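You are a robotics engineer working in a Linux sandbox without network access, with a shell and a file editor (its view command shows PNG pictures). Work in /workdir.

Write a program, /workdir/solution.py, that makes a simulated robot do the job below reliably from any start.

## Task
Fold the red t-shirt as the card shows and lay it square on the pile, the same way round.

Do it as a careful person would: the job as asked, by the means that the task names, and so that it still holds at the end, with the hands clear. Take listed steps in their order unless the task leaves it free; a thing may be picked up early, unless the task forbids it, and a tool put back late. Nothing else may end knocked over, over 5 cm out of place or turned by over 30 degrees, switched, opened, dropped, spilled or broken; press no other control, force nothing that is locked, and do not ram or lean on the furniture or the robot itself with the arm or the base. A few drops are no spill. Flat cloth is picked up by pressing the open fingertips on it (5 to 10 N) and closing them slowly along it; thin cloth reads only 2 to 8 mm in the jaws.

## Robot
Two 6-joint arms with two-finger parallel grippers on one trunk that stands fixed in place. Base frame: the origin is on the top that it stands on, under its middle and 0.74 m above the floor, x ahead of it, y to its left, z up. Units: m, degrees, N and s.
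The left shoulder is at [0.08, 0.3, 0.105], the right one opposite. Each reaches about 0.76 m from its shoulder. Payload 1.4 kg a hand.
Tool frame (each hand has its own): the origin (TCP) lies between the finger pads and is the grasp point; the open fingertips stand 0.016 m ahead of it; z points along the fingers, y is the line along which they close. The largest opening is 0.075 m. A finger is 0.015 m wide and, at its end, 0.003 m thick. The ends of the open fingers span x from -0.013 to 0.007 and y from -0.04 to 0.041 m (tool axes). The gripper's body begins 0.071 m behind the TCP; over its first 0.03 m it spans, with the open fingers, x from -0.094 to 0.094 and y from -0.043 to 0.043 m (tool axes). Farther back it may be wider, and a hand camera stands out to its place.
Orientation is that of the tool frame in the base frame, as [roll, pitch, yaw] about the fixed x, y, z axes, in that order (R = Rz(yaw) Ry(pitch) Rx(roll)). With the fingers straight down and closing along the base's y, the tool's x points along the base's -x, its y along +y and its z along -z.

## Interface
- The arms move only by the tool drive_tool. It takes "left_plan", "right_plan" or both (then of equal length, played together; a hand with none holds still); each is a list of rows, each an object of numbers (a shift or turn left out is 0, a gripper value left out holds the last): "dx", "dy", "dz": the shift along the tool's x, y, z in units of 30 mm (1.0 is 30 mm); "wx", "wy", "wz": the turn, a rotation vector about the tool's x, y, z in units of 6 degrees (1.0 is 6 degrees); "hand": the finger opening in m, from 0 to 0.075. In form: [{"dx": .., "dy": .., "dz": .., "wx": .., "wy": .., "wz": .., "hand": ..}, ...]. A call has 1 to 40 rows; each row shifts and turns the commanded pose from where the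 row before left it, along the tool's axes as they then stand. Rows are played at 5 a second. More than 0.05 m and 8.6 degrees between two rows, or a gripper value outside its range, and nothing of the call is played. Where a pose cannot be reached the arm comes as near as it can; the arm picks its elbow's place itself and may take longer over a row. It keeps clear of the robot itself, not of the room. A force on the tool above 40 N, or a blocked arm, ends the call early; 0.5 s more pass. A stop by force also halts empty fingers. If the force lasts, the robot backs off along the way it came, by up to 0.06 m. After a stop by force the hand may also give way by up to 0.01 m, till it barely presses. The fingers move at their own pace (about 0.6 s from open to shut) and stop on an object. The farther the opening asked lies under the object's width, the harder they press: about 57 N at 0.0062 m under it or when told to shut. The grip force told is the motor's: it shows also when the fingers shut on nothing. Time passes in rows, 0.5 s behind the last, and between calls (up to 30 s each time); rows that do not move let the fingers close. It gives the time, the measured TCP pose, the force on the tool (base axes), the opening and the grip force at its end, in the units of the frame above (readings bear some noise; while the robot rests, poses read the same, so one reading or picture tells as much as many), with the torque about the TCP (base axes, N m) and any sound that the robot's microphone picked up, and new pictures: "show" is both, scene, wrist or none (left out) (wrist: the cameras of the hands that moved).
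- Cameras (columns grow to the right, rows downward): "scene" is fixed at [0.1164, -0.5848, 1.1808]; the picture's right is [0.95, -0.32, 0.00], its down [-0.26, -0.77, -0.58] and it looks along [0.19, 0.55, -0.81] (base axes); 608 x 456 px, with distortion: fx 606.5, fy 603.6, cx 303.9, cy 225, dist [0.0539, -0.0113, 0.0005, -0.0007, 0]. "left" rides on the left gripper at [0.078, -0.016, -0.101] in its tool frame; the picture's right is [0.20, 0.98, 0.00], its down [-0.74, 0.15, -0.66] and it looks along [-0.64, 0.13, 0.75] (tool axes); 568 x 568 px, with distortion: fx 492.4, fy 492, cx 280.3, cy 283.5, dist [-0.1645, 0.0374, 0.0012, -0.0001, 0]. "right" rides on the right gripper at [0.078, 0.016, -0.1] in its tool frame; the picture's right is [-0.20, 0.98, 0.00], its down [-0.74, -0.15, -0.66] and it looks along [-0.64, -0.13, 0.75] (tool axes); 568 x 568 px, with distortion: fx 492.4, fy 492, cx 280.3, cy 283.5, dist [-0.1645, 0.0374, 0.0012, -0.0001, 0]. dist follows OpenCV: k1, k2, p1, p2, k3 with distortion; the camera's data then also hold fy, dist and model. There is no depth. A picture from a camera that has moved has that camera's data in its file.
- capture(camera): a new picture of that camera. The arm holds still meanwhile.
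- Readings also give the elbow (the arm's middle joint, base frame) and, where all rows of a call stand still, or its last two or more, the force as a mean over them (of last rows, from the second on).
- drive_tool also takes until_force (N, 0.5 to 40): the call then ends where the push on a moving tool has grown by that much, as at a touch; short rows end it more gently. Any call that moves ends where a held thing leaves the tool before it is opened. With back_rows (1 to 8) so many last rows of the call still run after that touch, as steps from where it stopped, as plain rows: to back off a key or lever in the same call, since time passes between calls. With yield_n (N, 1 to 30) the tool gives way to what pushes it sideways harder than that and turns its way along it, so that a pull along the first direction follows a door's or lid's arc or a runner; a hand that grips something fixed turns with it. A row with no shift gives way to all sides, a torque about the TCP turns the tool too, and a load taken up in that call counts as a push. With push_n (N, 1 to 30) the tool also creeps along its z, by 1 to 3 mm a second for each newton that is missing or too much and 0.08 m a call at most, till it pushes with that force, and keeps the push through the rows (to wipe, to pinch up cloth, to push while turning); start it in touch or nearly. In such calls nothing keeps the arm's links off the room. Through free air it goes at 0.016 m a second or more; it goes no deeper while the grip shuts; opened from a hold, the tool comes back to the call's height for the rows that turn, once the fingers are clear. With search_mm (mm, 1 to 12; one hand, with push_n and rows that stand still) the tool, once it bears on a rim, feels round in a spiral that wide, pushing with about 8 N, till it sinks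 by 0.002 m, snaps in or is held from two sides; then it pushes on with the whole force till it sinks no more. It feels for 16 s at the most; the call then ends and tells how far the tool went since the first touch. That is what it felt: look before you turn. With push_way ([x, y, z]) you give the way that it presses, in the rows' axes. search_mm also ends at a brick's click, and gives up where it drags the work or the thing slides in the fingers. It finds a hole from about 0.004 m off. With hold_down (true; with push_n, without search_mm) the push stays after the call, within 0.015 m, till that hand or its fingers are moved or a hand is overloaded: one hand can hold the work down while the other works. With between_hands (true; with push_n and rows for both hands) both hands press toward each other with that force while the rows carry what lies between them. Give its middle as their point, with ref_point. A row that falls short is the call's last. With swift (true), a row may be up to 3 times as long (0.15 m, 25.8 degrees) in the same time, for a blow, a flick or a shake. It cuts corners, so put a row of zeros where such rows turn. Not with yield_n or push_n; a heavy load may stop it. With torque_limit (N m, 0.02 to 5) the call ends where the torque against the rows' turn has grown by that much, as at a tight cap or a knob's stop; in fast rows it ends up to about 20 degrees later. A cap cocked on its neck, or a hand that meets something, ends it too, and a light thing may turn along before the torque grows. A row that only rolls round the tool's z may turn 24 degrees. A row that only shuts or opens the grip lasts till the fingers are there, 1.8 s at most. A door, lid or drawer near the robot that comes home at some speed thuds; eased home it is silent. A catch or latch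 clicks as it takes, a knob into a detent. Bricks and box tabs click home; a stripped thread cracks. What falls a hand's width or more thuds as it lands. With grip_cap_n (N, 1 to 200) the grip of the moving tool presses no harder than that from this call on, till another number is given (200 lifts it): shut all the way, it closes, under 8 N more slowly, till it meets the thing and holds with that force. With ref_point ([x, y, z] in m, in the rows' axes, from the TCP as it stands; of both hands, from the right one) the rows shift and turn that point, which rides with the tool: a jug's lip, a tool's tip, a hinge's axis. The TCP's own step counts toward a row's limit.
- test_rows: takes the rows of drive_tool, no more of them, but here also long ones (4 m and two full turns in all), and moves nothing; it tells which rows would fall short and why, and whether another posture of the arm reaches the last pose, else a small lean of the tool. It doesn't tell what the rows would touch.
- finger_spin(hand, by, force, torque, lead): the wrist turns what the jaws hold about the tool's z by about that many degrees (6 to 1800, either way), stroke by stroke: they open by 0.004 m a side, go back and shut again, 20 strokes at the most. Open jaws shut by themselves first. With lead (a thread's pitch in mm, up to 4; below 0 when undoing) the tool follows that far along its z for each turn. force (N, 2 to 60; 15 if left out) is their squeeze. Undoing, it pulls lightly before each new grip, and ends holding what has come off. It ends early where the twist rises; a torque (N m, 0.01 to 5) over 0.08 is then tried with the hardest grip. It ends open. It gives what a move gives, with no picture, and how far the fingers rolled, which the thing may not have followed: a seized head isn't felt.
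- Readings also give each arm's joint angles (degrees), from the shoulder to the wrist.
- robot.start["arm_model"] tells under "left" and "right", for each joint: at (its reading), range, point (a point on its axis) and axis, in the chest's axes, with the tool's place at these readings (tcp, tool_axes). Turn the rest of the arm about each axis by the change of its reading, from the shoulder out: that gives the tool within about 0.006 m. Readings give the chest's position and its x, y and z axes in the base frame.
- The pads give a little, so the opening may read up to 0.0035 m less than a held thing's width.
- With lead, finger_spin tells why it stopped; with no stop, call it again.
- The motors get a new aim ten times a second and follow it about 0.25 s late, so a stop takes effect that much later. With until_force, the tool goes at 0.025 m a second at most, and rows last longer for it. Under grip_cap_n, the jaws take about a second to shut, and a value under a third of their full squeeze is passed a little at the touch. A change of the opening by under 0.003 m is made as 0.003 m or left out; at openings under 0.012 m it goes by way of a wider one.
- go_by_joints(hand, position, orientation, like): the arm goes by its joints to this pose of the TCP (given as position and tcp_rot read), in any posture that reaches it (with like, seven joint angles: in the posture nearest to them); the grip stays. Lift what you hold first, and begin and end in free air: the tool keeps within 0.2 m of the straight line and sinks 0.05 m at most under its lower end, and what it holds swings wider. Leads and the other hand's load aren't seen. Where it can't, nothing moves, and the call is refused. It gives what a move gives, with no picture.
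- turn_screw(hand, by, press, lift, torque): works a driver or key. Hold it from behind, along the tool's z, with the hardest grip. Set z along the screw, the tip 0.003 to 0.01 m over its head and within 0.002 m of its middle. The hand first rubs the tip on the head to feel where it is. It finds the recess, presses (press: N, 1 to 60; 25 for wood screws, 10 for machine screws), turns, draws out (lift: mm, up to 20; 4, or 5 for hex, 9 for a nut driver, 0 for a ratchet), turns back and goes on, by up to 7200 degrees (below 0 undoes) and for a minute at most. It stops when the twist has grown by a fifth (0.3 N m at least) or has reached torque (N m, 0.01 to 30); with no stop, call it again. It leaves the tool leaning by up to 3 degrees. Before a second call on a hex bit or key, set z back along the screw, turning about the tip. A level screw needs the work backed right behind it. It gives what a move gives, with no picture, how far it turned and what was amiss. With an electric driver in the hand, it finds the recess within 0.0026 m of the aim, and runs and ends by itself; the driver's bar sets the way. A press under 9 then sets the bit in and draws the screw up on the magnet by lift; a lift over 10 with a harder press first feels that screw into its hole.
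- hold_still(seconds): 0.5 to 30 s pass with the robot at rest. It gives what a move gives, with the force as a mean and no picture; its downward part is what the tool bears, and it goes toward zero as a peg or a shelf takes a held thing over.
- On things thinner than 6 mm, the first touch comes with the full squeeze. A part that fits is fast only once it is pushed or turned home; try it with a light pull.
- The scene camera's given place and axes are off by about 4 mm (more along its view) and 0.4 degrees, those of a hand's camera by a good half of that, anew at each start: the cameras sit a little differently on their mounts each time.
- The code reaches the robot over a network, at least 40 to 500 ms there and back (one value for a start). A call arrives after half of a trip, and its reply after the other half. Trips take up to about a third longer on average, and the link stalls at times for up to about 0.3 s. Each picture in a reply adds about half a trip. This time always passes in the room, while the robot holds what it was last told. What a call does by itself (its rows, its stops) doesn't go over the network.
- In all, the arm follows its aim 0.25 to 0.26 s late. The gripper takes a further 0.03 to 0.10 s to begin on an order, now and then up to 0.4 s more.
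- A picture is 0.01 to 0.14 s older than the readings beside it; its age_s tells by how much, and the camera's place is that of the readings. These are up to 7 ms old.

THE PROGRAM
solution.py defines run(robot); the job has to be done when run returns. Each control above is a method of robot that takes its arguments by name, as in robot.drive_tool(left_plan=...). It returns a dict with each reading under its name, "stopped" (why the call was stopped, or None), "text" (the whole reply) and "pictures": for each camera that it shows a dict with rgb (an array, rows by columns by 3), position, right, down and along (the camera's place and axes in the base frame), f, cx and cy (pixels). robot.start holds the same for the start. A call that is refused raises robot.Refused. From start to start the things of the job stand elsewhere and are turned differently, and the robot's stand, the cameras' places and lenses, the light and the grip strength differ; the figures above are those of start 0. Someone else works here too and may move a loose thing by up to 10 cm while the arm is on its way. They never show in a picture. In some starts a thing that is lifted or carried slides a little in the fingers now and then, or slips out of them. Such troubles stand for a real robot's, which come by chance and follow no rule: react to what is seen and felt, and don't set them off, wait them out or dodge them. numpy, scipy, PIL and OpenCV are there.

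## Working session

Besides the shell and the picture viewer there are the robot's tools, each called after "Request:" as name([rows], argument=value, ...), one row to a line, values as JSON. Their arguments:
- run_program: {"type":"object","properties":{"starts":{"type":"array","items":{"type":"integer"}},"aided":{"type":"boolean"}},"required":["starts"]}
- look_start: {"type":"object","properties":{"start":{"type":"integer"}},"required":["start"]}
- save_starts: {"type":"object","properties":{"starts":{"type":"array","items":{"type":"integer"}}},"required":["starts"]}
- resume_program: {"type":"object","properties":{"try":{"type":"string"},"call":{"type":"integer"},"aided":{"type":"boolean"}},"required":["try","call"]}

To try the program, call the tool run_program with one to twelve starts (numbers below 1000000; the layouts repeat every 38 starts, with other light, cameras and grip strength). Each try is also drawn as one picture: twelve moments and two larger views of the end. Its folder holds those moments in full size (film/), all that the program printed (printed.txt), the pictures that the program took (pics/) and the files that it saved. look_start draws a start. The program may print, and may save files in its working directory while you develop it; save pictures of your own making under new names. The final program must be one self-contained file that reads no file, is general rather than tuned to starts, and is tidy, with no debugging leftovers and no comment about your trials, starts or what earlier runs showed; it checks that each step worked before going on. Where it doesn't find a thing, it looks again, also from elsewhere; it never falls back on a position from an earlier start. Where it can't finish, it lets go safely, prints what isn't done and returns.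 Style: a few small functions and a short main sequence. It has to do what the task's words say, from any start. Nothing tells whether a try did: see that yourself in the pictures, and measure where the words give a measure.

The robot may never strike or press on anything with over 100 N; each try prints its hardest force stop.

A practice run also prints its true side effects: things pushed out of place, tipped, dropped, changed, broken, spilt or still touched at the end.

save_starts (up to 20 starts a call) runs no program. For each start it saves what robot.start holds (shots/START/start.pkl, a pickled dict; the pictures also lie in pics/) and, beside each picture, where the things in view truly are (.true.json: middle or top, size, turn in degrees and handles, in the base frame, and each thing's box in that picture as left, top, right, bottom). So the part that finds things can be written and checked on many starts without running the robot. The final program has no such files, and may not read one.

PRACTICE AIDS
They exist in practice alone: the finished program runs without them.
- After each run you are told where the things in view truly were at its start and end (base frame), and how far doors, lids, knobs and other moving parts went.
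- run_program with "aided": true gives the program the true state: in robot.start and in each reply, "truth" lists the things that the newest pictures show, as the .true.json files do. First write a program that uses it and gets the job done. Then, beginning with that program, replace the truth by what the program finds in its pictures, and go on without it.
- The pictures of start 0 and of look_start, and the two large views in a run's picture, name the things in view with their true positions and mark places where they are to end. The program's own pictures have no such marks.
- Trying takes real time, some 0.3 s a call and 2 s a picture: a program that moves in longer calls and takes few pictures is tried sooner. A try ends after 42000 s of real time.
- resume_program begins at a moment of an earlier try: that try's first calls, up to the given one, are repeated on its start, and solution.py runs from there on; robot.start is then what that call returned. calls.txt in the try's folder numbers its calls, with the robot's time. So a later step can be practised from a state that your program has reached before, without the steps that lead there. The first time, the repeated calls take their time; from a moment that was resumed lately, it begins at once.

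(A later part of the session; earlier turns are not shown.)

Request:
run_program(starts=[180,158,171,156,157,163,186,152,153,172,182,165], aided=true)

```text
start 180: the program ran to its end; ended at 648 s after 312 calls; force stops 0; side effects: none; picture: runs/036_start180/film.png
truly, at the start (base frame, m): red t-shirt middle [0.227, 0.023, 0.028], its own corners (two of the hem, then the upper outer ends) [[0.252, -0.038, 0.002], [0.303, 0.038, 0.002], [0.305, 0.079, 0.001], [0.189, -0.063, 0.001]], the middle of its top edge [0.182, 0.114, 0.002], 21% lying open; folded blue t-shirt middle [0.393, 0.276, 0.031], turned 68.0 degrees; folded yellow t-shirt middle [0.386, 0.288, 0.01], turned 65.0 degrees; folding card middle [0.314, 0.612, 0.133], turned 47.0 degrees
truly, at the end (base frame, m): red t-shirt middle [0.406, 0.194, 0.055], its own corners (two of the hem, then the upper outer ends) [[0.334, 0.16, 0.047], [0.412, 0.284, 0.043], [0.309, 0.192, 0.047], [0.377, 0.231, 0.043]], the middle of its top edge [0.279, 0.24, 0.017], 30% lying open; folded blue t-shirt middle [0.406, 0.194, 0.031], turned 67.0 degrees; folded yellow t-shirt middle [0.398, 0.205, 0.01], turned 64.0 degrees; folding card middle [0.314, 0.612, 0.133], turned 47.0 degrees
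#233 ['carry', 'fold_over'] right hand out of reach, approached as far as the arm can: row 3 (row 3: the arm would meet the other arm; short by 0.012 m and 3.0 degrees)
Letting go: the shirt on the pile is not neat
late

start 158: the program ran to its end; ended at 694 s after 306 calls; force stops 0; side effects: none; picture: runs/036_start158/film.png
truly, at the start (base frame, m): red t-shirt middle [0.206, 0.139, 0.028], its own corners (two of the hem, then the upper outer ends) [[0.246, 0.087, 0.002], [0.274, 0.175, 0.002], [0.265, 0.215, 0.001], [0.193, 0.046, 0.001]], the middle of its top edge [0.137, 0.214, 0.002], 21% lying open; folded blue t-shirt middle [0.472, 0.217, 0.031], turned 26.0 degrees; folded yellow t-shirt middle [0.474, 0.228, 0.01], turned 23.0 degrees; folding card middle [0.322, 0.592, 0.133], turned 30.0 degrees
truly, at the end (base frame, m): red t-shirt middle [0.478, 0.217, 0.056], its own corners (two of the hem, then the upper outer ends) [[0.419, 0.249, 0.043], [0.503, 0.261, 0.043], [0.427, 0.28, 0.049], [0.469, 0.271, 0.043]], the middle of its top edge [0.444, 0.349, 0.031], 29% lying open; folded blue t-shirt middle [0.469, 0.229, 0.031], turned 24.0 degrees; folded yellow t-shirt middle [0.456, 0.229, 0.01], turned 25.0 degrees; folding card middle [0.322, 0.592, 0.133], turned 30.0 degrees
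The shirt is folded and lies on the pile.

start 171: the program ran to its end; ended at 1133 s after 427 calls; force stops 0; side effects: none; picture: runs/036_start171/film.png
truly, at the start (base frame, m): red t-shirt middle [0.218, 0.129, 0.028], its own corners (two of the hem, then the upper outer ends) [[0.239, 0.067, 0.002], [0.295, 0.139, 0.002], [0.3, 0.18, 0.001], [0.175, 0.046, 0.001]], the middle of its top edge [0.179, 0.223, 0.002], 20% lying open; folded blue t-shirt middle [0.499, 0.333, 0.031], turned 68.0 degrees; folded yellow t-shirt middle [0.493, 0.344, 0.01], turned 65.0 degrees; folding card middle [0.292, 0.575, 0.133], turned 55.0 degrees
truly, at the end (base frame, m): red t-shirt middle [0.259, 0.141, 0.013], its own corners (two of the hem, then the upper outer ends) [[0.133, -0.095, 0.002], [0.34, 0.028, 0.002], [0.316, 0.382, 0.007], [0.309, 0.154, 0.02]], the middle of its top edge [0.374, 0.202, 0.002], 39% lying open; folding card middle [0.281, 0.597, 0.133], turned 50.0 degrees; folded blue t-shirt middle [0.52, 0.431, 0.031], turned 67.0 degrees; folded yellow t-shirt middle [0.512, 0.441, 0.01], turned 64.0 degrees
#134 ['let_go', 'hang_and_lay'] left hand out of reach, approached as far as the arm can: row 1 (row 1: the arm can't take that pose from this posture; short by 0.0 m and 3.0 degrees
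Letting go: the first side is not folded in straight
#235 ['press_on', 'pinch'] right hand out of reach, approached as far as the arm can: row 4 (row 4: the arm would meet the robot's body; short by 0.009 m and 0.0 degrees)
#236 ['press_on', 'pinch'] right hand out of reach, approached as far as the arm can: row 1 (row 1: the arm would meet the robot's body; short by 0.006 m and 0.0 degrees)
#237 ['pinch', 'hang_and_lay'] right hand out of reach, approached as far as the arm can: row 1 (row 1: the arm would meet the robot's body; short by 0.007 m and 0.0 degrees)
Letting go: the shirt would not lie flat
late

start 156: the program ran to its end; ended at 2772 s after 1132 calls; force stops 0; side effects: none; picture: runs/036_start156/film.png
truly, at the start (base frame, m): red t-shirt middle [0.333, 0.266, 0.028], its own corners (two of the hem, then the upper outer ends) [[0.343, 0.202, 0.002], [0.41, 0.264, 0.002], [0.422, 0.304, 0.001], [0.277, 0.192, 0.001]], the middle of its top edge [0.309, 0.366, 0.002], 20% lying open; folded blue t-shirt middle [0.547, 0.376, 0.031], turned 79.0 degrees; folded yellow t-shirt middle [0.542, 0.387, 0.01], turned 76.0 degrees; folding card middle [0.296, 0.616, 0.133], turned 51.0 degrees
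truly, at the end (base frame, m): red t-shirt middle [0.333, 0.266, 0.028], its own corners (two of the hem, then the upper outer ends) [[0.343, 0.202, 0.002], [0.41, 0.264, 0.002], [0.422, 0.304, 0.001], [0.277, 0.192, 0.001]], the middle of its top edge [0.309, 0.366, 0.002], 20% lying open; folding card middle [0.296, 0.616, 0.133], turned 51.0 degrees; folded blue t-shirt middle [0.547, 0.376, 0.031], turned 79.0 degrees; folded yellow t-shirt middle [0.542, 0.387, 0.01], turned 76.0 degrees
g again: the shirt has been moved
Looking again: the shirt has been moved
Looking again: the shirt has been moved
Looking again: the shirt has been moved
Looking again: the shirt has been moved
Letting go: the shirt would not lie flat
Looking again: the shirt has been moved
Looking again: the shirt has been moved
Looking again: the shirt has been moved
Looking again: the shirt has been moved
Looking again: the shirt has been moved
Looking again: the shirt has been moved
Looking again: the shirt has been moved
Looking again: the shirt has been moved
Looking again: the shirt has been moved
Looking again: the shirt has been moved
Letting go: the shirt would not lie flat
Looking again: the shirt has been moved
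Looking again: the shirt has been moved
Looking again: the shirt has been moved
Looking again: the shirt has been moved
Looking again: the shirt has been moved
Looking again: the shirt has been moved
Looking again: the shirt has been moved
Looking again: the shirt has been moved
Looking again: the shirt has been moved
Looking again: the shirt has been moved
Letting go: the shirt would not lie flat
Looking again: the shirt has been moved
Looking again: the shirt has been moved
Looking again: the shirt has been moved
Looking again: the shirt has been moved
Looking again: the shirt has been moved
Looking again: the shirt has been moved
Looking again: the shirt has been moved
Looking again: the shirt has been moved
Looking again: the shirt has been moved
Looking again: the shirt has been moved
Letting go: the shirt would not lie flat
Looking again: the shirt has been moved
Looking again: the shirt has been moved
Looking again: the shirt has been moved
Looking again: the shirt has been moved
Looking again: the shirt has been moved
Looking again: the shirt has been moved
Looking again: the shirt has been moved
Looking again: the shirt has been moved
Looking again: the shirt has been moved
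Looking again: the shirt has been moved
Letting go: the shirt would not lie flat
Looking again: the shirt has been moved
Looking again: the shirt has been moved
Looking again: the shirt has been moved
Looking again: the shirt has been moved
Looking again: the shirt has been moved
Looking again: the shirt has been moved
Looking again: the shirt has been moved
Looking again: the shirt has been moved
Looking again: the shirt has been moved
Looking again: the shirt has been moved
Letting go: the shirt would not lie flat
Not done: the shirt does not lie neatly folded on the pile.

start 157: the program ran to its end; ended at 824 s after 367 calls; force stops 0; side effects: none; picture: runs/036_start157/film.png
truly, at the start (base frame, m): red t-shirt middle [0.248, 0.111, 0.028], its own corners (two of the hem, then the upper outer ends) [[0.281, 0.054, 0.002], [0.321, 0.137, 0.002], [0.318, 0.177, 0.001], [0.222, 0.021, 0.001]], the middle of its top edge [0.191, 0.196, 0.002], 20% lying open; folded blue t-shirt middle [0.465, 0.383, 0.031], turned 36.0 degrees; folded yellow t-shirt middle [0.469, 0.4, 0.01], turned 33.0 degrees; folding card middle [0.281, 0.651, 0.133], turned 37.0 degrees
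truly, at the end (base frame, m): red t-shirt middle [0.277, 0.135, 0.014], its own corners (two of the hem, then the upper outer ends) [[0.196, -0.043, 0.002], [0.12, -0.03, 0.011], [0.379, 0.129, 0.046], [0.319, 0.203, 0.001]], the middle of its top edge [0.348, 0.248, 0.01], 50% lying open; folded blue t-shirt middle [0.447, 0.434, 0.031], turned 37.0 degrees; folded yellow t-shirt middle [0.452, 0.451, 0.01], turned 34.0 degrees; folding card middle [0.281, 0.651, 0.133], turned 37.0 degrees
Letting go: the first side is not folded in straight
#248 ['carry', 'hang_and_lay'] left hand out of reach, approached as far as the arm can: row 27 (row 27: the arm would meet the other arm; short by 0.003 m and 3.0 degrees)
#249 ['carry', 'hang_and_lay'] left hand out of reach, approached as far as the arm can: row 1 (row 1: the arm would meet the other arm; short by 0.011 m and 13.0 degrees) right hand out of reach, approached as far as the arm can: row 1 (row 1: the arm would meet the other arm; short by 0.014 m and 5.0 degrees)
#250 ['carry', 'hang_and_lay'] left hand out of reach, approached as far as the arm can: row 1 (row 1: the arm would meet the other arm; short by 0.02 m and 24.0 degrees) right hand out of reach, approached as far as the arm can: row 1 (row 1: the arm would meet the other arm; short by 0.031 m and 9.0 degrees)
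Letting go: row 1 steps farther than a row can; nothing moved
#251 ['put_down', 'succeeds'] left hand out of reach, approached as far as the arm can: row 2 (row 2: the arm would meet the other arm; short by 0.021 m and 1.0 degrees)
Letting go: the first side is not folded in straight
late

start 163: the program ran to its end; ended at 1437 s after 565 calls; force stops 0; side effects: none; picture: runs/036_start163/film.png
truly, at the start (base frame, m): red t-shirt middle [0.224, -0.164, 0.028], its own corners (two of the hem, then the upper outer ends) [[0.159, -0.154, 0.002], [0.198, -0.237, 0.002], [0.232, -0.26, 0.001], [0.17, -0.088, 0.001]], the middle of its top edge [0.325, -0.172, 0.002], 20% lying open; wash basket middle [0.545, 0.37, 0.043], turned -88.0 degrees; folding card middle [0.471, -0.475, 0.133], turned -93.0 degrees; folded blue t-shirt middle [0.189, -0.544, 0.031], turned -115.0 degrees; folded yellow t-shirt middle [0.193, -0.55, 0.01], turned -118.0 degrees
truly, at the end (base frame, m): red t-shirt middle [0.244, 0.142, 0.014], its own corners (two of the hem, then the upper outer ends) [[0.216, 0.227, 0.026], [0.195, 0.151, 0.011], [0.242, 0.196, 0.012], [0.244, 0.191, 0.023]], the middle of its top edge [0.133, 0.193, 0.005], 30% lying open; folded blue t-shirt middle [0.206, -0.441, 0.031], turned -117.0 degrees; folded yellow t-shirt middle [0.203, -0.505, 0.01], turned -116.0 degrees; folding card middle [0.471, -0.475, 0.133], turned -93.0 degrees; wash basket middle [0.545, 0.37, 0.043], turned -88.0 degrees
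Letting go: a folded shirt would not slide into place
late

start 186: the program ran to its end; ended at 1010 s after 395 calls; force stops 0; side effects: none; picture: runs/036_start186/film.png
truly, at the start (base frame, m): red t-shirt middle [0.214, -0.082, 0.028], its own corners (two of the hem, then the upper outer ends) [[0.158, -0.047, 0.002], [0.161, -0.139, 0.002], [0.182, -0.174, 0.001], [0.195, 0.009, 0.001]], the middle of its top edge [0.304, -0.131, 0.002], 21% lying open; folding card middle [0.529, -0.455, 0.133], turned -98.0 degrees; wash basket middle [0.545, 0.42, 0.043], turned -88.0 degrees; folded blue t-shirt middle [0.165, -0.505, 0.031], turned -55.0 degrees; folded yellow t-shirt middle [0.176, -0.508, 0.01], turned -58.0 degrees
truly, at the end (base frame, m): red t-shirt middle [0.152, -0.538, 0.053], its own corners (two of the hem, then the upper outer ends) [[0.218, -0.463, 0.05], [0.199, -0.629, 0.041], [0.228, -0.535, 0.048], [0.213, -0.563, 0.043]], the middle of its top edge [0.264, -0.588, 0.043], 31% lying open; folded blue t-shirt middle [0.163, -0.524, 0.031], turned -103.0 degrees; folded yellow t-shirt middle [0.174, -0.522, 0.01], turned -99.0 degrees; folding card middle [0.54, -0.457, 0.133], turned -99.0 degrees; wash basket middle [0.545, 0.42, 0.043], turned -88.0 degrees
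Looking again: the fingertips have stuck
Looking again: the fingertips have stuck
Looking again: the fingertips have stuck
Letting go: a folded shirt would not slide into place
late

start 152: the program ran to its end; ended at 806 s after 334 calls; force stops 0; side effects: none; picture: runs/036_start152/film.png
truly, at the start (base frame, m): red t-shirt middle [0.271, 0.147, 0.028], its own corners (two of the hem, then the upper outer ends) [[0.318, 0.102, 0.002], [0.333, 0.192, 0.002], [0.318, 0.231, 0.001], [0.272, 0.053, 0.001]], the middle of its top edge [0.191, 0.211, 0.002], 20% lying open; folded blue t-shirt middle [0.485, 0.324, 0.031], turned 52.0 degrees; folded yellow t-shirt middle [0.477, 0.335, 0.01], turned 49.0 degrees; folding card middle [0.271, 0.591, 0.133], turned 34.0 degrees
truly, at the end (base frame, m): red t-shirt middle [0.468, 0.316, 0.054], its own corners (two of the hem, then the upper outer ends) [[0.385, 0.34, 0.049], [0.447, 0.4, 0.047], [0.387, 0.317, 0.063], [0.456, 0.358, 0.046]], the middle of its top edge [0.373, 0.398, 0.037], 29% lying open; folded blue t-shirt middle [0.468, 0.323, 0.031], turned 51.0 degrees; folding card middle [0.271, 0.591, 0.133], turned 34.0 degrees; folded yellow t-shirt middle [0.471, 0.32, 0.01], turned 48.0 degrees
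#200 ['pinch', 'fold_over'] the left forearm leant on something, up to 9 N
Looking again: the fingers shut on no cloth
#201 ['put_down', 'may_miss'] the left forearm leant on something, up to 19 N stopped in row 1 (left hand): the arm was blocked (forearm on the other arm); the commanded pose is now the measured one
#214 ['press_on', 'pinch'] the left forearm leant on something, up to 5 N
#215 ['pinch', 'fold_over'] the left forearm leant on something, up to 13 N
Looking again: the fingers shut on no cloth
#216 ['put_down', 'may_miss'] the left forearm leant on something, up to 29 N stopped in row 1 (left hand): the arm was blocked (hand on the other arm); the commanded pose is now the measured one
#217 ['park', 'put_down'] the left forearm leant on something, up to 4 N
The shirt is folded and lies on the pile.

start 153: the program ran to its end; ended at 701 s after 317 calls; force stops 0; side effects: none; picture: runs/036_start153/film.png
truly, at the start (base frame, m): red t-shirt middle [0.234, 0.1, 0.028], its own corners (two of the hem, then the upper outer ends) [[0.249, 0.036, 0.002], [0.312, 0.102, 0.002], [0.321, 0.142, 0.001], [0.183, 0.022, 0.001]], the middle of its top edge [0.205, 0.197, 0.002], 20% lying open; folded blue t-shirt middle [0.556, 0.303, 0.031], turned 26.0 degrees; folded yellow t-shirt middle [0.557, 0.314, 0.01], turned 23.0 degrees; folding card middle [0.32, 0.577, 0.133], turned 63.0 degrees
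truly, at the end (base frame, m): red t-shirt middle [0.566, 0.3, 0.056], its own corners (two of the hem, then the upper outer ends) [[0.491, 0.322, 0.054], [0.577, 0.345, 0.043], [0.507, 0.364, 0.053], [0.578, 0.338, 0.048]], the middle of its top edge [0.523, 0.42, 0.022], 29% lying open; folding card middle [0.32, 0.577, 0.133], turned 63.0 degrees; folded blue t-shirt middle [0.559, 0.302, 0.031], turned 25.0 degrees; folded yellow t-shirt middle [0.554, 0.297, 0.01], turned 25.0 degrees
#189 ['carry', 'fold_over'] left hand out of reach, approached as far as the arm can: row 3 (row 3: the arm would meet the other arm; short by 0.018 m and 11.0 degrees) right hand out of reach, approached as far as the arm can: row 3 (row 3: the arm would meet the other arm; short by 0.009 m and 2.0 degrees)
#190 ['carry', 'fold_over'] left hand out of reach, approached as far as the arm can: row 1 (row 1: the arm would meet the other arm; short by 0.034 m and 23.0 degrees) right hand out of reach, approached as far as the arm can: row 1 (row 1: the arm would meet the other arm; short by 0.035 m and 8.0 degrees)
#191 ['carry', 'fold_over'] right hand out of reach, approached as far as the arm can: row 1 (row 1: the arm would meet the other arm; short by 0.057 m and 7.0 degrees)
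The shirt is folded and lies on the pile.

start 172: the program ran to its end; ended at 828 s after 336 calls; force stops 1, the hardest at 40 N; side effects: none; picture: runs/036_start172/film.png
truly, at the start (base frame, m): red t-shirt middle [0.283, 0.213, 0.028], its own corners (two of the hem, then the upper outer ends) [[0.323, 0.161, 0.002], [0.353, 0.248, 0.002], [0.345, 0.288, 0.001], [0.269, 0.121, 0.001]], the middle of its top edge [0.216, 0.29, 0.002], 20% lying open; folded blue t-shirt middle [0.558, 0.541, 0.031], turned 72.0 degrees; folded yellow t-shirt middle [0.553, 0.554, 0.01], turned 70.0 degrees; folding card middle [0.28, 0.715, 0.133], turned 49.0 degrees
truly, at the end (base frame, m): red t-shirt middle [0.255, 0.249, 0.012], its own corners (two of the hem, then the upper outer ends) [[0.362, 0.232, 0.028], [0.314, 0.484, 0.013], [0.448, 0.29, 0.002], [0.214, 0.053, 0.007]], the middle of its top edge [0.237, 0.23, 0.002], 37% lying open; folding card middle [0.28, 0.715, 0.133], turned 49.0 degrees; folded blue t-shirt middle [0.558, 0.541, 0.031], turned 72.0 degrees
#61 ['press_on', 'pinch'] stopped in row 5 (right hand): the force on the tool passed its limit at 40 N (the readings are from after the stop); the commanded pose is now the me
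Letting go: stopped in row 5 (right hand): the force on the tool passed its limit at 40 N (the readings are from after the stop); the commanded pose is now the measured one
Letting go: the hands cannot make the next move
late

start 182: the program ran to its end; ended at 917 s after 397 calls; force stops 0; side effects: none; picture: runs/036_start182/film.png
truly, at the start (base frame, m): red t-shirt middle [0.311, 0.099, 0.028], its own corners (two of the hem, then the upper outer ends) [[0.349, 0.045, 0.002], [0.382, 0.13, 0.002], [0.375, 0.171, 0.001], [0.293, 0.007, 0.001]], the middle of its top edge [0.247, 0.178, 0.002], 20% lying open; folded blue t-shirt middle [0.507, 0.312, 0.031], turned 44.0 degrees; folded yellow t-shirt middle [0.506, 0.326, 0.01], turned 41.0 degrees; folding card middle [0.325, 0.581, 0.133], turned 60.0 degrees
truly, at the end (base frame, m): red t-shirt middle [0.334, 0.076, 0.006], its own corners (two of the hem, then the upper outer ends) [[0.172, 0.054, 0.013], [0.408, 0.235, 0.015], [0.577, 0.116, 0.008], [0.275, -0.082, 0.014]], the middle of its top edge [0.427, -0.083, 0.002], 75% lying open; folding card middle [0.325, 0.581, 0.133], turned 60.0 degrees; folded blue t-shirt middle [0.552, 0.413, 0.031], turned 45.0 degrees; folded yellow t-shirt middle [0.551, 0.426, 0.01], turned 42.0 degrees
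Letting go: the first side is not folded in straight
Looking again: the shirt's edge is not where it should be
Letting go: the first side is not folded in straight
late

start 165: the program ran to its end; ended at 458 s after 166 calls; force stops 0; side effects: none; picture: runs/036_start165/film.png
truly, at the start (base frame, m): red t-shirt middle [0.286, 0.159, 0.028], its own corners (two of the hem, then the upper outer ends) [[0.294, 0.094, 0.002], [0.363, 0.155, 0.002], [0.376, 0.193, 0.001], [0.228, 0.086, 0.001]], the middle of its top edge [0.265, 0.259, 0.002], 20% lying open; folded blue t-shirt middle [0.585, 0.397, 0.031], turned 29.0 degrees; folded yellow t-shirt middle [0.588, 0.409, 0.01], turned 26.0 degrees; folding card middle [0.42, 0.69, 0.133], turned 41.0 degrees
truly, at the end (base frame, m): red t-shirt middle [0.268, 0.248, 0.025], its own corners (two of the hem, then the upper outer ends) [[0.353, 0.111, 0.005], [0.348, 0.163, 0.007], [0.385, 0.291, 0.001], [0.265, 0.309, 0.004]], the middle of its top edge [0.296, 0.32, 0.024], 25% lying open; folded blue t-shirt middle [0.585, 0.397, 0.031], turned 29.0 degrees; folded yellow t-shirt middle [0.588, 0.409, 0.01], turned 26.0 degrees
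Letting go: the cloth slipped out of the fingers
late
```

```bash
cd /workdir/runs; for s in 180 158 171 156 157 163 186 152 153 172 182 165; do echo "$s: $(grep '^===' 036_start$s/notes.txt | sed 's/=== //' | cut -c1-50 | tr '\n' ';' | cut -c1-260)"; done; cat ../dev/t29.py
```

```text
180: ATTEMPT at min 0;FAILED the shirt on the pile is not neat;
158: ATTEMPT at min 0;
171: ATTEMPT at min 0;FAILED the first side is not folded in straight;ATTEMPT at min 38;FAILED the shirt would not lie flat;
156: ATTEMPT at min 0;FAILED the shirt would not lie flat;ATTEMPT at min 9;FAILED the shirt would not lie flat;ATTEMPT at min 17;FAILED the shirt would not lie flat;ATTEMPT at min 24;FAILED the shirt would not lie flat;ATTEMPT at min 32;FAILED the shirt would not l
157: ATTEMPT at min 0;FAILED the first side is not folded in straight;ATTEMPT at min 33;FAILED row 1 steps farther than a row can; nothing;ATTEMPT at min 53;FAILED the first side is not folded in straight;
163: ATTEMPT at min 0;FAILED a folded shirt would not slide into place;
186: ATTEMPT at min 0;FAILED a folded shirt would not slide into place;
152: ATTEMPT at min 0;
153: ATTEMPT at min 0;
172: ATTEMPT at min 0;FAILED stopped in row 5 (right hand): the force on;ATTEMPT at min 5;FAILED the hands cannot make the next move;
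182: ATTEMPT at min 0;FAILED the first side is not folded in straight;ATTEMPT at min 46;FAILED the first side is not folded in straight;
165: ATTEMPT at min 0;FAILED the cloth slipped out of the fingers;
from vw import *
no=int(sys.argv[1]);ims=[];lab=[];n=int(sys.argv[2])
for a in sys.argv[3:]:
    s=int(a.split(':')[0]);D=load(f'{no:03d}_start{s}');Ls=looks(D)
    ks=list(map(int,a.split(':')[1].split(','))) if ':' in a else range(1,len(Ls))
    for i in ks:
        ims.append(sheet(D,Ls[i],box_=(.6,-.02,.44,-.3),scale=.72));lab.append('%d/%d %s'%(s,i,Ls[i]['after'][:8]))
show(ims,n,lab)
```

View /workdir/runs/036_start158/film.png

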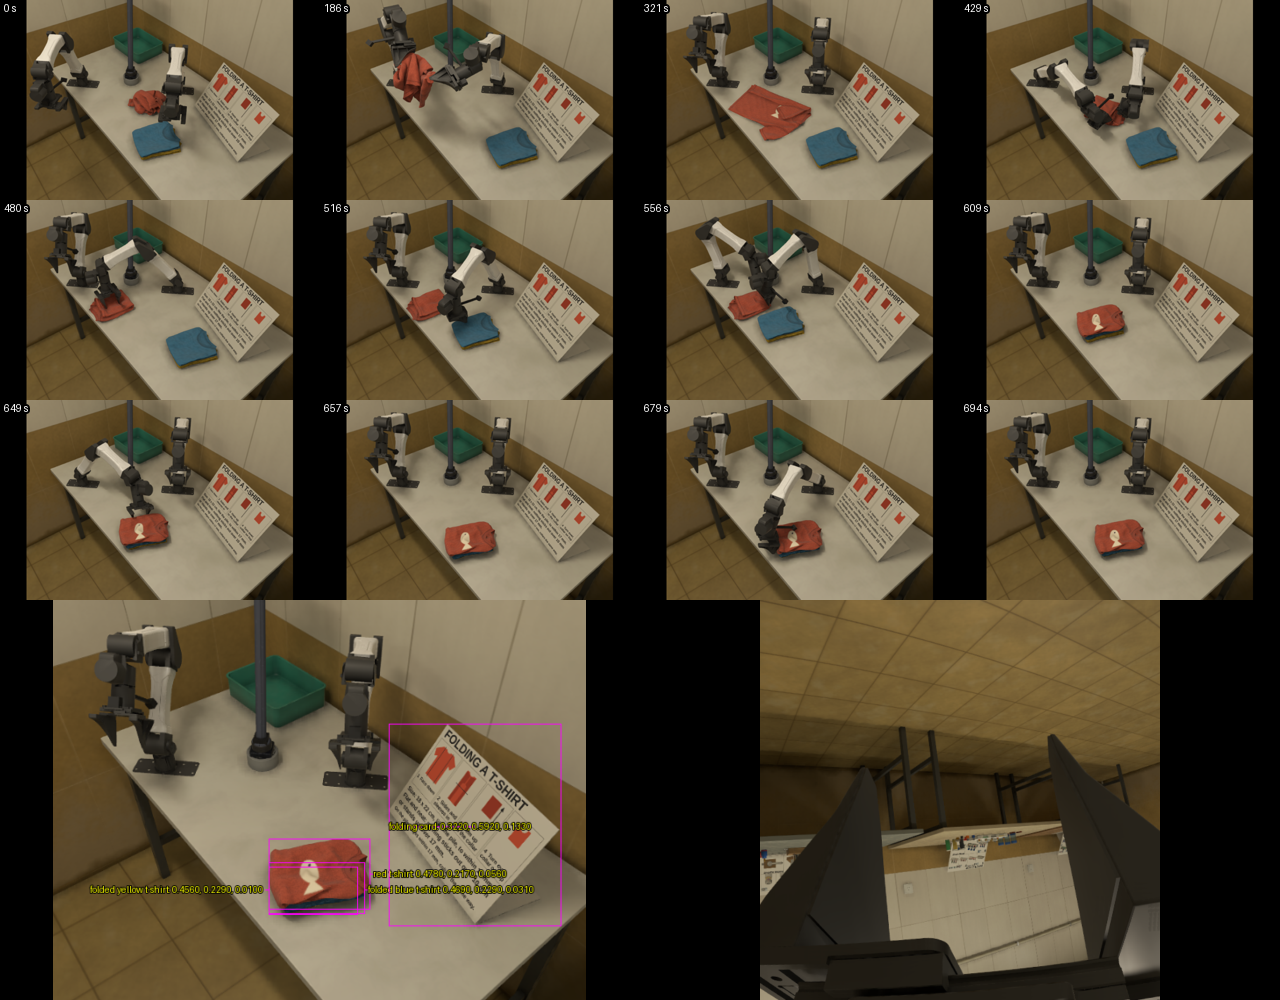

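```bash
cd /workdir/dev; cat vw.py; python3 t29.py 36 7 171 157 182
```

```text
from ld import *
from util import project
from t7 import crop,mark
import functools
load=functools.lru_cache(14)(load)
def looks(D):
    """groups of tour pictures between manipulations: dict(n, what, views(packed), truth, after)"""
    out=[];last='start'
    for l in D['log']:
        if l['names'][0]=='tour':
            if 'calibrate' in l['names'] or 'find_pile' in l['names']: continue
            if not out or out[-1]['closed']: out.append(dict(n=l['n'],after=last,views=[],closed=False,truth=None))
            out[-1]['views']+=[v for c,v in l['pics'].items() if c in HANDS]
            for t in l['truth'] or []:
                if t.get('name','').startswith('red'): out[-1]['truth']=t
        elif 'tour' not in l['names']:
            if out: out[-1]['closed']=True
            for k in ('lay_by_corners','lay_by_hem','lay_over','fold_second_side','fold_hem','slide','turn_over','pat','take_off'):
                if k in l['names']: last=k.replace('lay_by_','').replace('fold_','')
    return out
def top(D,L,z=.004,box_=(.62,.0,.48,-.3),scale=.8,paths=True):
    V=[unpack(D,v) for v in L['views']];P=[p for p in D.get('paths',[]) if p['n']>=L['n']][:1]
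    return paint(photo(V,z),[P[0]['tips'][1:-2,i] for i in range(len(P[0]['hands']))] if P and paths else [],P[0]['tips'][1] if P and paths else [],crop=box_,scale=scale)
def scene(D,l,size=300,centre=None,half=.36):
    v=unpack(D,l['pics']['scene']);c=vec(.33,.08,.12) if centre is None else centre
    u=project(v,c);r=v['f']*half/((c-v['position'])@v['along'])
    M=np.array([[2*r/size,0,u[0]-r],[0,2*r/size,u[1]-r]]);return cv2.warpAffine(v['rgb'],M,(size,size),flags=cv2.INTER_CUBIC|cv2.WARP_INVERSE_MAP)
def runs(no): return sorted([p.split('/')[-1] for p in glob.glob(f'/workdir/runs/{no:03d}_start*')],key=lambda s:int(s.split('start')[1]))
def show(ims,n,lab=None,name='t'): mont(ims,n,f'/workdir/tmp/{name}.png',lab)
def sheet(D,L,box_=(.55,.0,.42,-.28),scale=.85,z=.004,truth=True):
    V=[unpack(D,v) for v in L['views']];t=L['truth'];K=np.array(t['own_corners']+[t['neck']]) if t and truth else [];P=[p for p in D.get('paths',[]) if p['n']>=L['n']][:1]
    return paint(photo(V,z),[put(np.r_[g[:2],0],box(.012,.012)) for g in (P[0]['tips'][1] if P else [])],dots=K,crop=box_,scale=scale)
def table(no,rows,n=4,**k):
    ims=[];lab=[]
    for s,ks in rows:
        D=load(f'{no:03d}_start{s}');L=looks(D)
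        for i in ks: ims.append(sheet(D,L[i],**k));lab.append('%d %d %s'%(s,i,L[i]['after']))
    show(ims,n,lab)
def near(D,L,half=.17,z=.012,ang=None,res=.001):
    V=[unpack(D,v) for v in L['views']];t=L['truth'];K=np.array(t['own_corners']+[t['neck']]);c=np.array(t['centre']);g=np.r_[c[:2],bearing(K[4]-c) if ang is None else ang]
    z=z+(.042 if c[2]>.04 else 0);im=crop(photo(V,z),g,(half,-half),(half*.88,-half*.88),res);m=lambda P,c,**k:mark(im,g,P,c,half,half*.88,res,**k)
    m(K[:2],(0,255,0));m(K[2:4],(0,0,255));m(K[4],(255,0,255));C=np.array(t['corners']);m(np.r_[C,C[:1]],(255,255,255),line=True)
    for p in [p for p in D.get('paths',[]) if p['n']>=L['n']][:1]: m(p['tips'][1],(255,255,0))
    s=sorted([norm(C[1]-C[0]),norm(C[2]-C[1])]);cv2.putText(im,'%dx%d h%d'%(s[1]*1e3,s[0]*1e3,t['top_z']*1e3),(4,im.shape[0]-6),0,.55,(0,0,0),2);return im
def room_of(D,n):
    r=Room.__new__(Room);r.__dict__.update(D['room']);b=troom.LY[n%38]['folded blue t-shirt'];r.pile=np.r_[b["centre"][:2],wrap(b["yaw"]+90)];r.free=depth_in(depth_in(r.free|(np.abs(local(r.pile,CELLS)[...,:2])<(.135,.115)).all(-1))>-.02)>.02;r.keep_off(r.pile);return r
```

View /workdir/tmp/t.png

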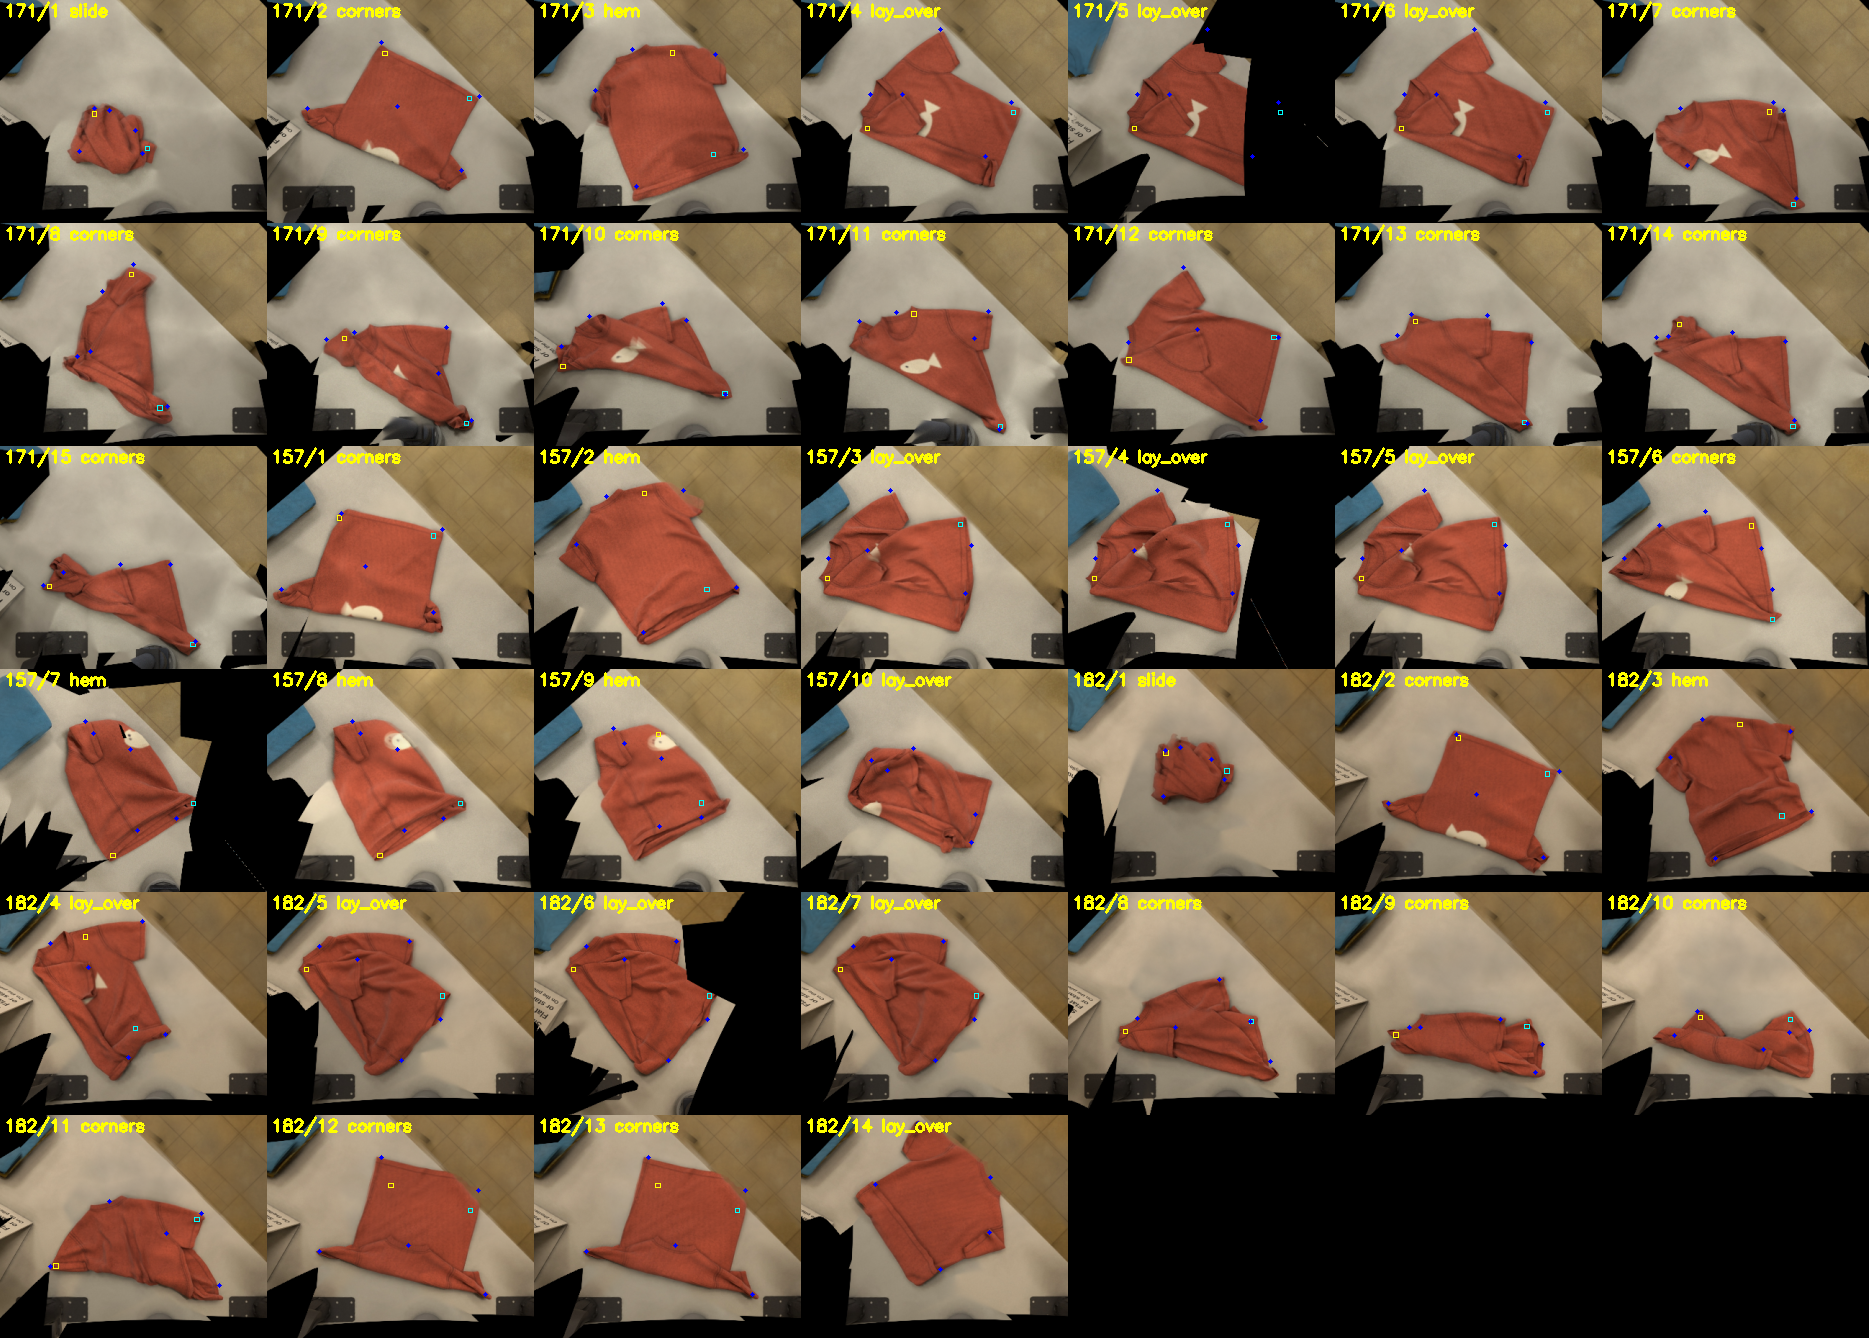

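```bash
cd /workdir/dev; python3 t29.py 36 7 172 165 180:2,3,4,5,6,7 152:2,3,4,5,6,7,8,9 153:2,3,4,5,6,7 158:2,3,4,5,6,7
```

```text
(no output)
```

View /workdir/tmp/t.png

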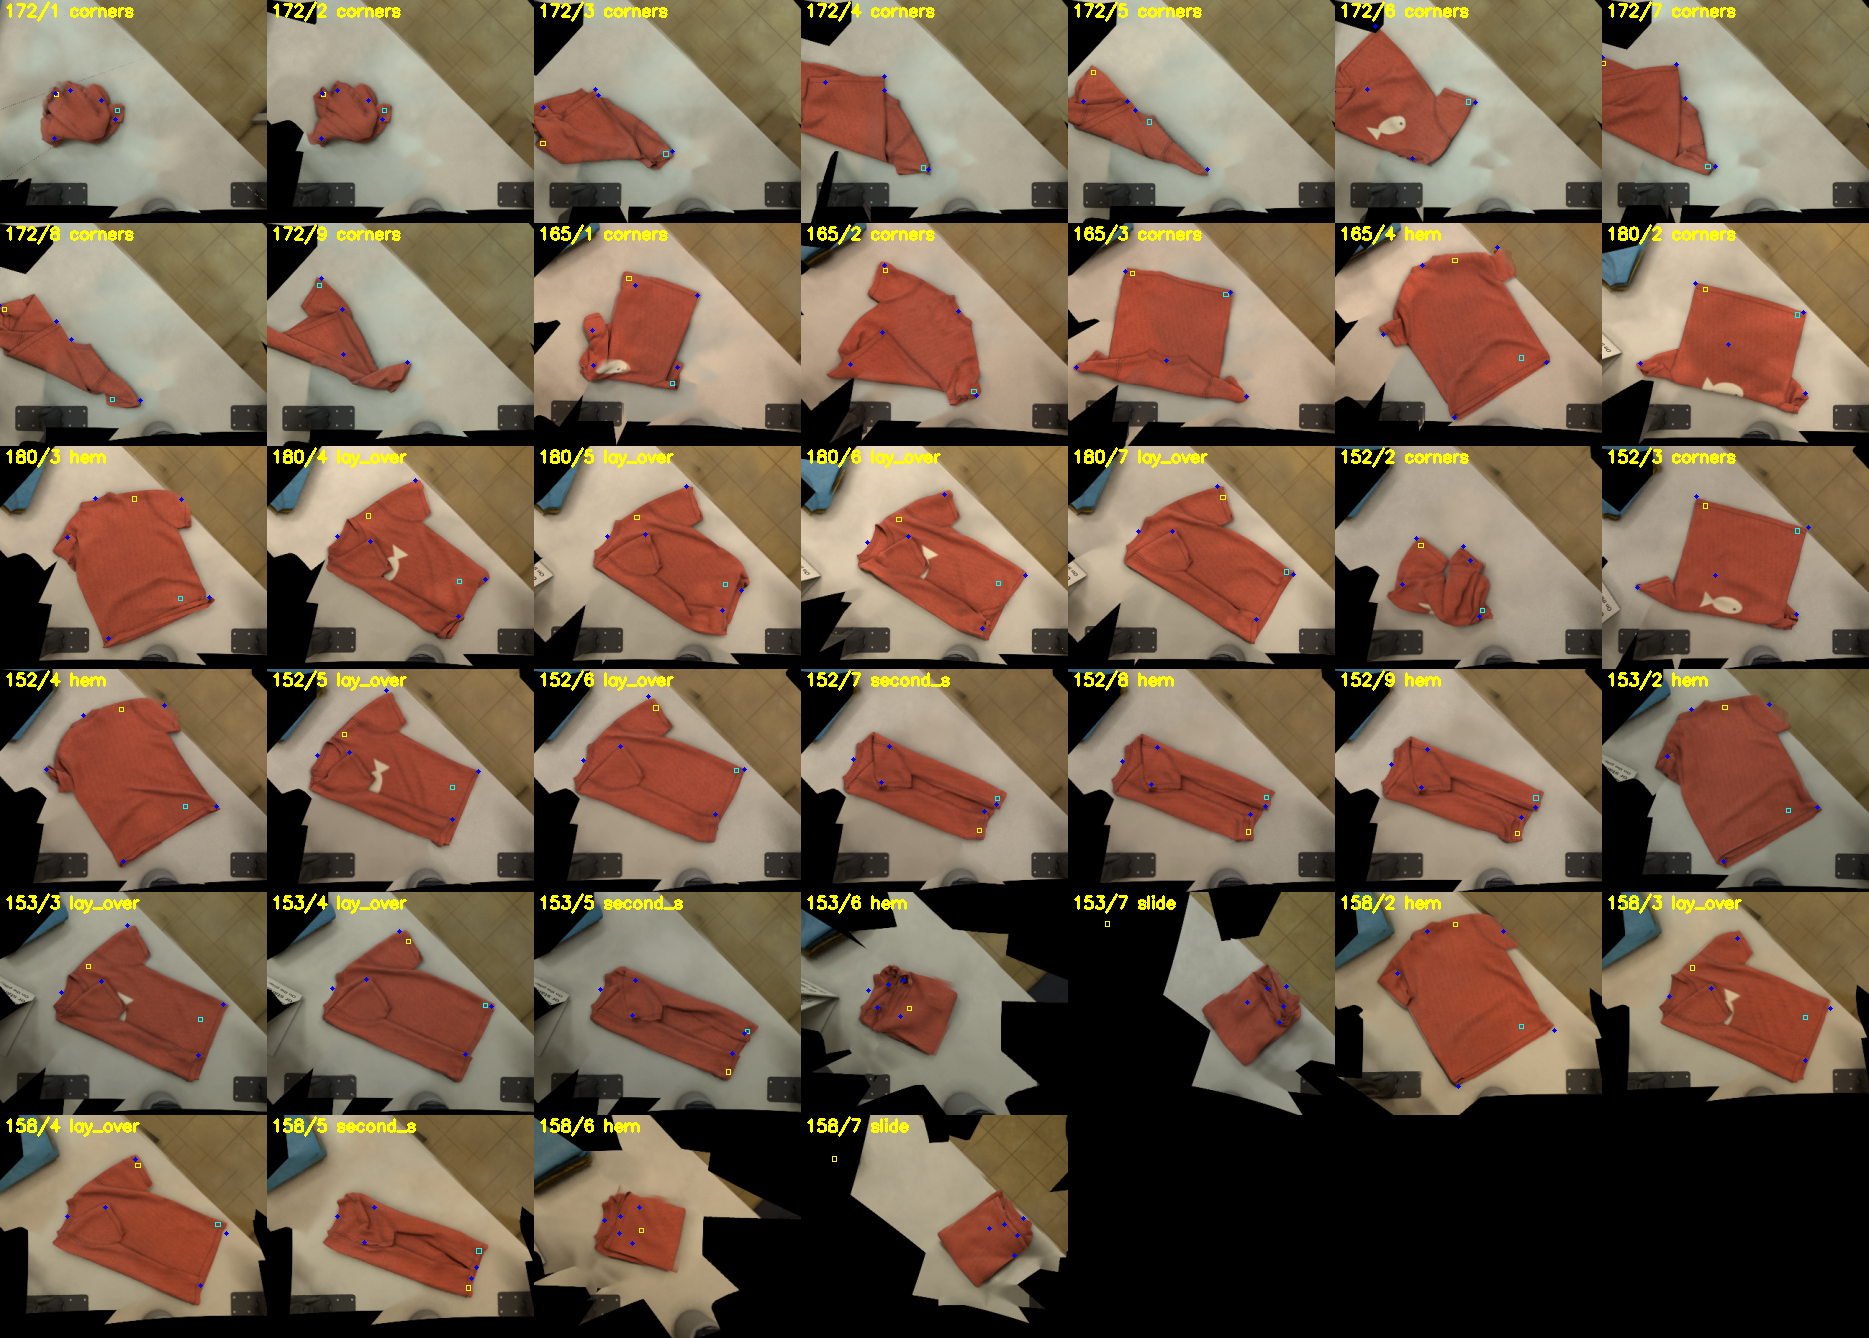

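```bash
cd /workdir/runs; grep -n -B4 -A2 '^#61 ' 036_start172/notes.txt | cut -c1-260; grep -v '^#' 036_start172/notes.txt | grep -v 'fit<\|shows_print' | cut -c1-150 | head -40; echo; grep -v '^#' 036_start156/notes.txt | head -14 | cut -c1-160; echo; grep -B8 -A1 'FAILED' 036_start165/notes.txt | cut -c1-230
```

```text
71-    shows_print<hem_frame False 0
72-    path pinch [0, 1, 0, 1, 1, 1, 0, 0, 0, 0, 1, 4, 3] spins [0, 165] cpu 39 rss 531
73-#60 press_on<pinch<hang_and_lay t=159 real=4 rows=12S l[338, 290, 89] e[-1, 1, -1] F[-2, 0, -1] o0.0451 r[295, 115, 88] e[-1, -1, -2] F[-4, -6, -2] o0.0451
74-    strayed<press_on 0.12700000405311584
75:#61 press_on<pinch<hang_and_lay t=161 real=8 rows=5 l[341, 288, 5] e[1, 0, 5] F[0, 0, 1] o0.0451 r[295, 116, 0] e[0, 0, 0] F[0, -1, 1] o0.0451 stopped in row 5 (right hand): the force on the tool passed its limit at 40 N (the readings are from after the sto
76-=== FAILED stopped in row 5 (right hand): the force on the tool passed its limit at 40 N (the readings are from after the stop); the commanded pose is now the measured one
77-#62 put_down<succeeds<run t=163 real=12 rows=5 l[340, 287, 89] e[-1, 0, -1] F[0, 1, -2] o0.0409 r[297, 116, 92] e[0, 0, 1] F[-4, -4, -1] o0.0409
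=== ATTEMPT at min 0
    pile_frame<find_pile [0.551, 0.542, 163.911]
    out_of_the_way<prepare [0.551, 0.542, 163.911]
    pile_frame<find_pile [0.55, 0.541, 164.036]
    strip_place<prepare 49.345 [0.355, 0.375, 67.5]
    strip_place<prepare 313.911 [0.205, -0.12, -97.5]
    path pinch [0, 1, 0, 1, 1, 1, 0, 0, 0, 0, 1, 4, 3] spins [0, 165] cpu 39 rss 531
    strayed<press_on 0.12700000405311584
=== FAILED stopped in row 5 (right hand): the force on the tool passed its limit at 40 N (the readings are from after the stop); the commanded pose is
=== ATTEMPT at min 5
    pile_frame<find_pile [0.552, 0.541, 163.881]
    out_of_the_way<prepare [0.552, 0.541, 163.881]
    pile_frame<find_pile [0.551, 0.541, 163.827]
    strip_place<prepare 49.651 [0.34, 0.375, 67.5]
    strip_place<prepare 313.911 [0.205, -0.12, -97.5]
    path pinch [0, 1, 0, 1, 1, 1, 0, 0, 0, 0, 2, 4, 3] spins [0, 165] cpu 77 rss 583
    strayed<press_on 0.10899999737739563
    tighten<hang_and_lay 0.419
    path pinch [1, 1, 0, 1, 1, 1, 0, 0, 0, 0, 1, 4, 3] spins [0, 195] cpu 81 rss 583
    strayed<press_on 0.01899999938905239
    tighten<hang_and_lay 0.433
    path pinch [0, 20, 0, 1, 1, 1, 0, 0, 0, 0, 1, 4, 3] spins [0, 180] cpu 85 rss 583
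    strayed<press_on 0.0020000000949949026
    tighten<hang_and_lay 0.482
    path pinch [1, 2, 1, 1, 1, 1, 1, 0, 0, 1, 1, 4, 3] spins [15, 135] cpu 89 rss 583
    strayed<press_on 0.008999999612569809
    tighten<hang_and_lay 0.359
    path pinch [1, 1, 0, 1, 1, 1, 0, 0, 0, 0, 1, 4, 3] spins [0, 180] cpu 94 rss 583
    strayed<press_on 0.0010000000474974513
    tighten<hang_and_lay 0.462
    path pinch [0, 9, 0, 1, 1, 1, 0, 0, 0, 0, 1, 4, 3] spins [0, 180] cpu 99 rss 598
    strayed<press_on 0.0020000000949949026
    tighten<hang_and_lay 0.497
    path pinch [0, 1, 0, 1, 1, 1, 0, 0, 0, 0, 1, 3, 3] spins [-15, -15] cpu 105 rss 600
    strayed<press_on 0.004999999888241291
    tighten<hang_and_lay 0.457
    path pinch [2, 174, 1, 1, 1, 1, 1, 0, 0, 0, 1, 4, 3] spins [0, 45] cpu 108 rss 600
=== FAILED the hands cannot make the next move

=== ATTEMPT at min 0
    fit<pile_frame [0.54, 0.38, 170.079] 0.089
    fit<pile_frame [0.54, 0.38, 170.079] 0.089
    pile_frame<find_pile [0.54, 0.38, 170.079]
    out_of_the_way<prepare [0.54, 0.38, 170.079]
    fit<pile_frame [0.543, 0.379, 169.371] 0.095
    fit<pile_frame [0.543, 0.379, 169.371] 0.095
    pile_frame<find_pile [0.543, 0.379, 169.371]
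    strip_place<prepare 77.628 [0.31, 0.285, 67.5]
    strip_place<prepare 172.773 [0.445, -0.105, -45.0]
    fit<hem_frame [0.234, 0.248, -27.919] 0.59
    shows_print<hem_frame False 0
    path pinch [1, 4, 0, 1, 1, 1, 0, 0, 0, 4, 3, 6, 4] spins [0, 135] cpu 39 rss 318
    strayed<press_on 0.20900000631809235

#156 pinch<hang_and_lay<lay_over t=436 real=152 rows=3 l[499, 107, 17] e[1, -3, -3] F[1, -1, 0] o0.0047 r[226, -76, 19] e[0, -1, -1] F[1, 1, -1] o0.0036
#157 carry<hang_and_lay<lay_over t=439 real=65 rows=12 l[603, 158, 350] e[-1, 0, -8] F[0, 0, 0] o0.0047 r[482, -145, 353] e[4, 1, -5] F[-4, 0, -6] o0.0036
#158 tighten<hang_and_lay<lay_over t=441 real=17 rows=1 l[606, 162, 349] e[0, -1, -9] F[-5, 0, -6] o0.0047 r[478, -150, 351] e[3, 2, -7] F[4, 2, 4] o0.0036
#159 tighten<hang_and_lay<lay_over t=442 real=13 rows=1 l[609, 164, 351] e[0, -6, -7] F[0, -1, 0] o0.0047 r[473, -156, 355] e[1, 3, -3] F[2, 2, 2] o0.0036
#160 tighten<hang_and_lay<lay_over t=443 real=15 rows=1 l[609, 166, 351] e[-3, -11, -7] F[-5, -2, -3] o0.0047 r[471, -159, 353] e[1, 7, -5] F[1, 3, 0] o0.0036
    tighten<hang_and_lay 0.353
#161 carry<hang_and_lay<lay_over t=444 real=12 rows=1S l[608, 164, 352] e[0, -3, -6] F[-3, 0, -2] o0.0047 r[474, -154, 354] e[0, 2, -4] F[-2, -2, -4] o0.0036
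#162 carry<hang_and_lay<lay_over t=446 real=12 rows=3 l[609, 165, 307] e[1, -2, -6] F[-7, 0, -6] o0.0047 r[476, -154, 307] e[2, 2, -6] F[-2, 0, -3] o0.0036
=== FAILED the cloth slipped out of the fingers
#163 put_down<succeeds<run t=450 real=40 rows=14 l[252, 291, 203] e[1, -2, 1] F[2, 0, 2] o0.0031 r[333, 146, 244] e[3, -4, -6] F[-4, -7, -6] o0.0036
```

```bash
cd /workdir/dev; cat t33.py; python3 t33.py 36 172 156 165 163 186 171
```

```text
from vw import *
ims=[]
for s in map(int,sys.argv[2:]):
    D=load('%03d_start%d'%(int(sys.argv[1]),s));V=tours(D,'calibrate');P=D['paths'][-1];R=D['room']
    ims.append(paint(photo(V,0,2),[P['tips'][1:-2,i] for i in range(len(P['hands']))],P['tips'][-3],crop=(.8,-.1,.75,-.6),scale=.9,masks=[R['free'],R['fixed']>0]))
    ims.append(scene(D,[l for l in D['log'] if 'scene' in l['pics']][-1],405,half=.5))
show(ims,2)
```

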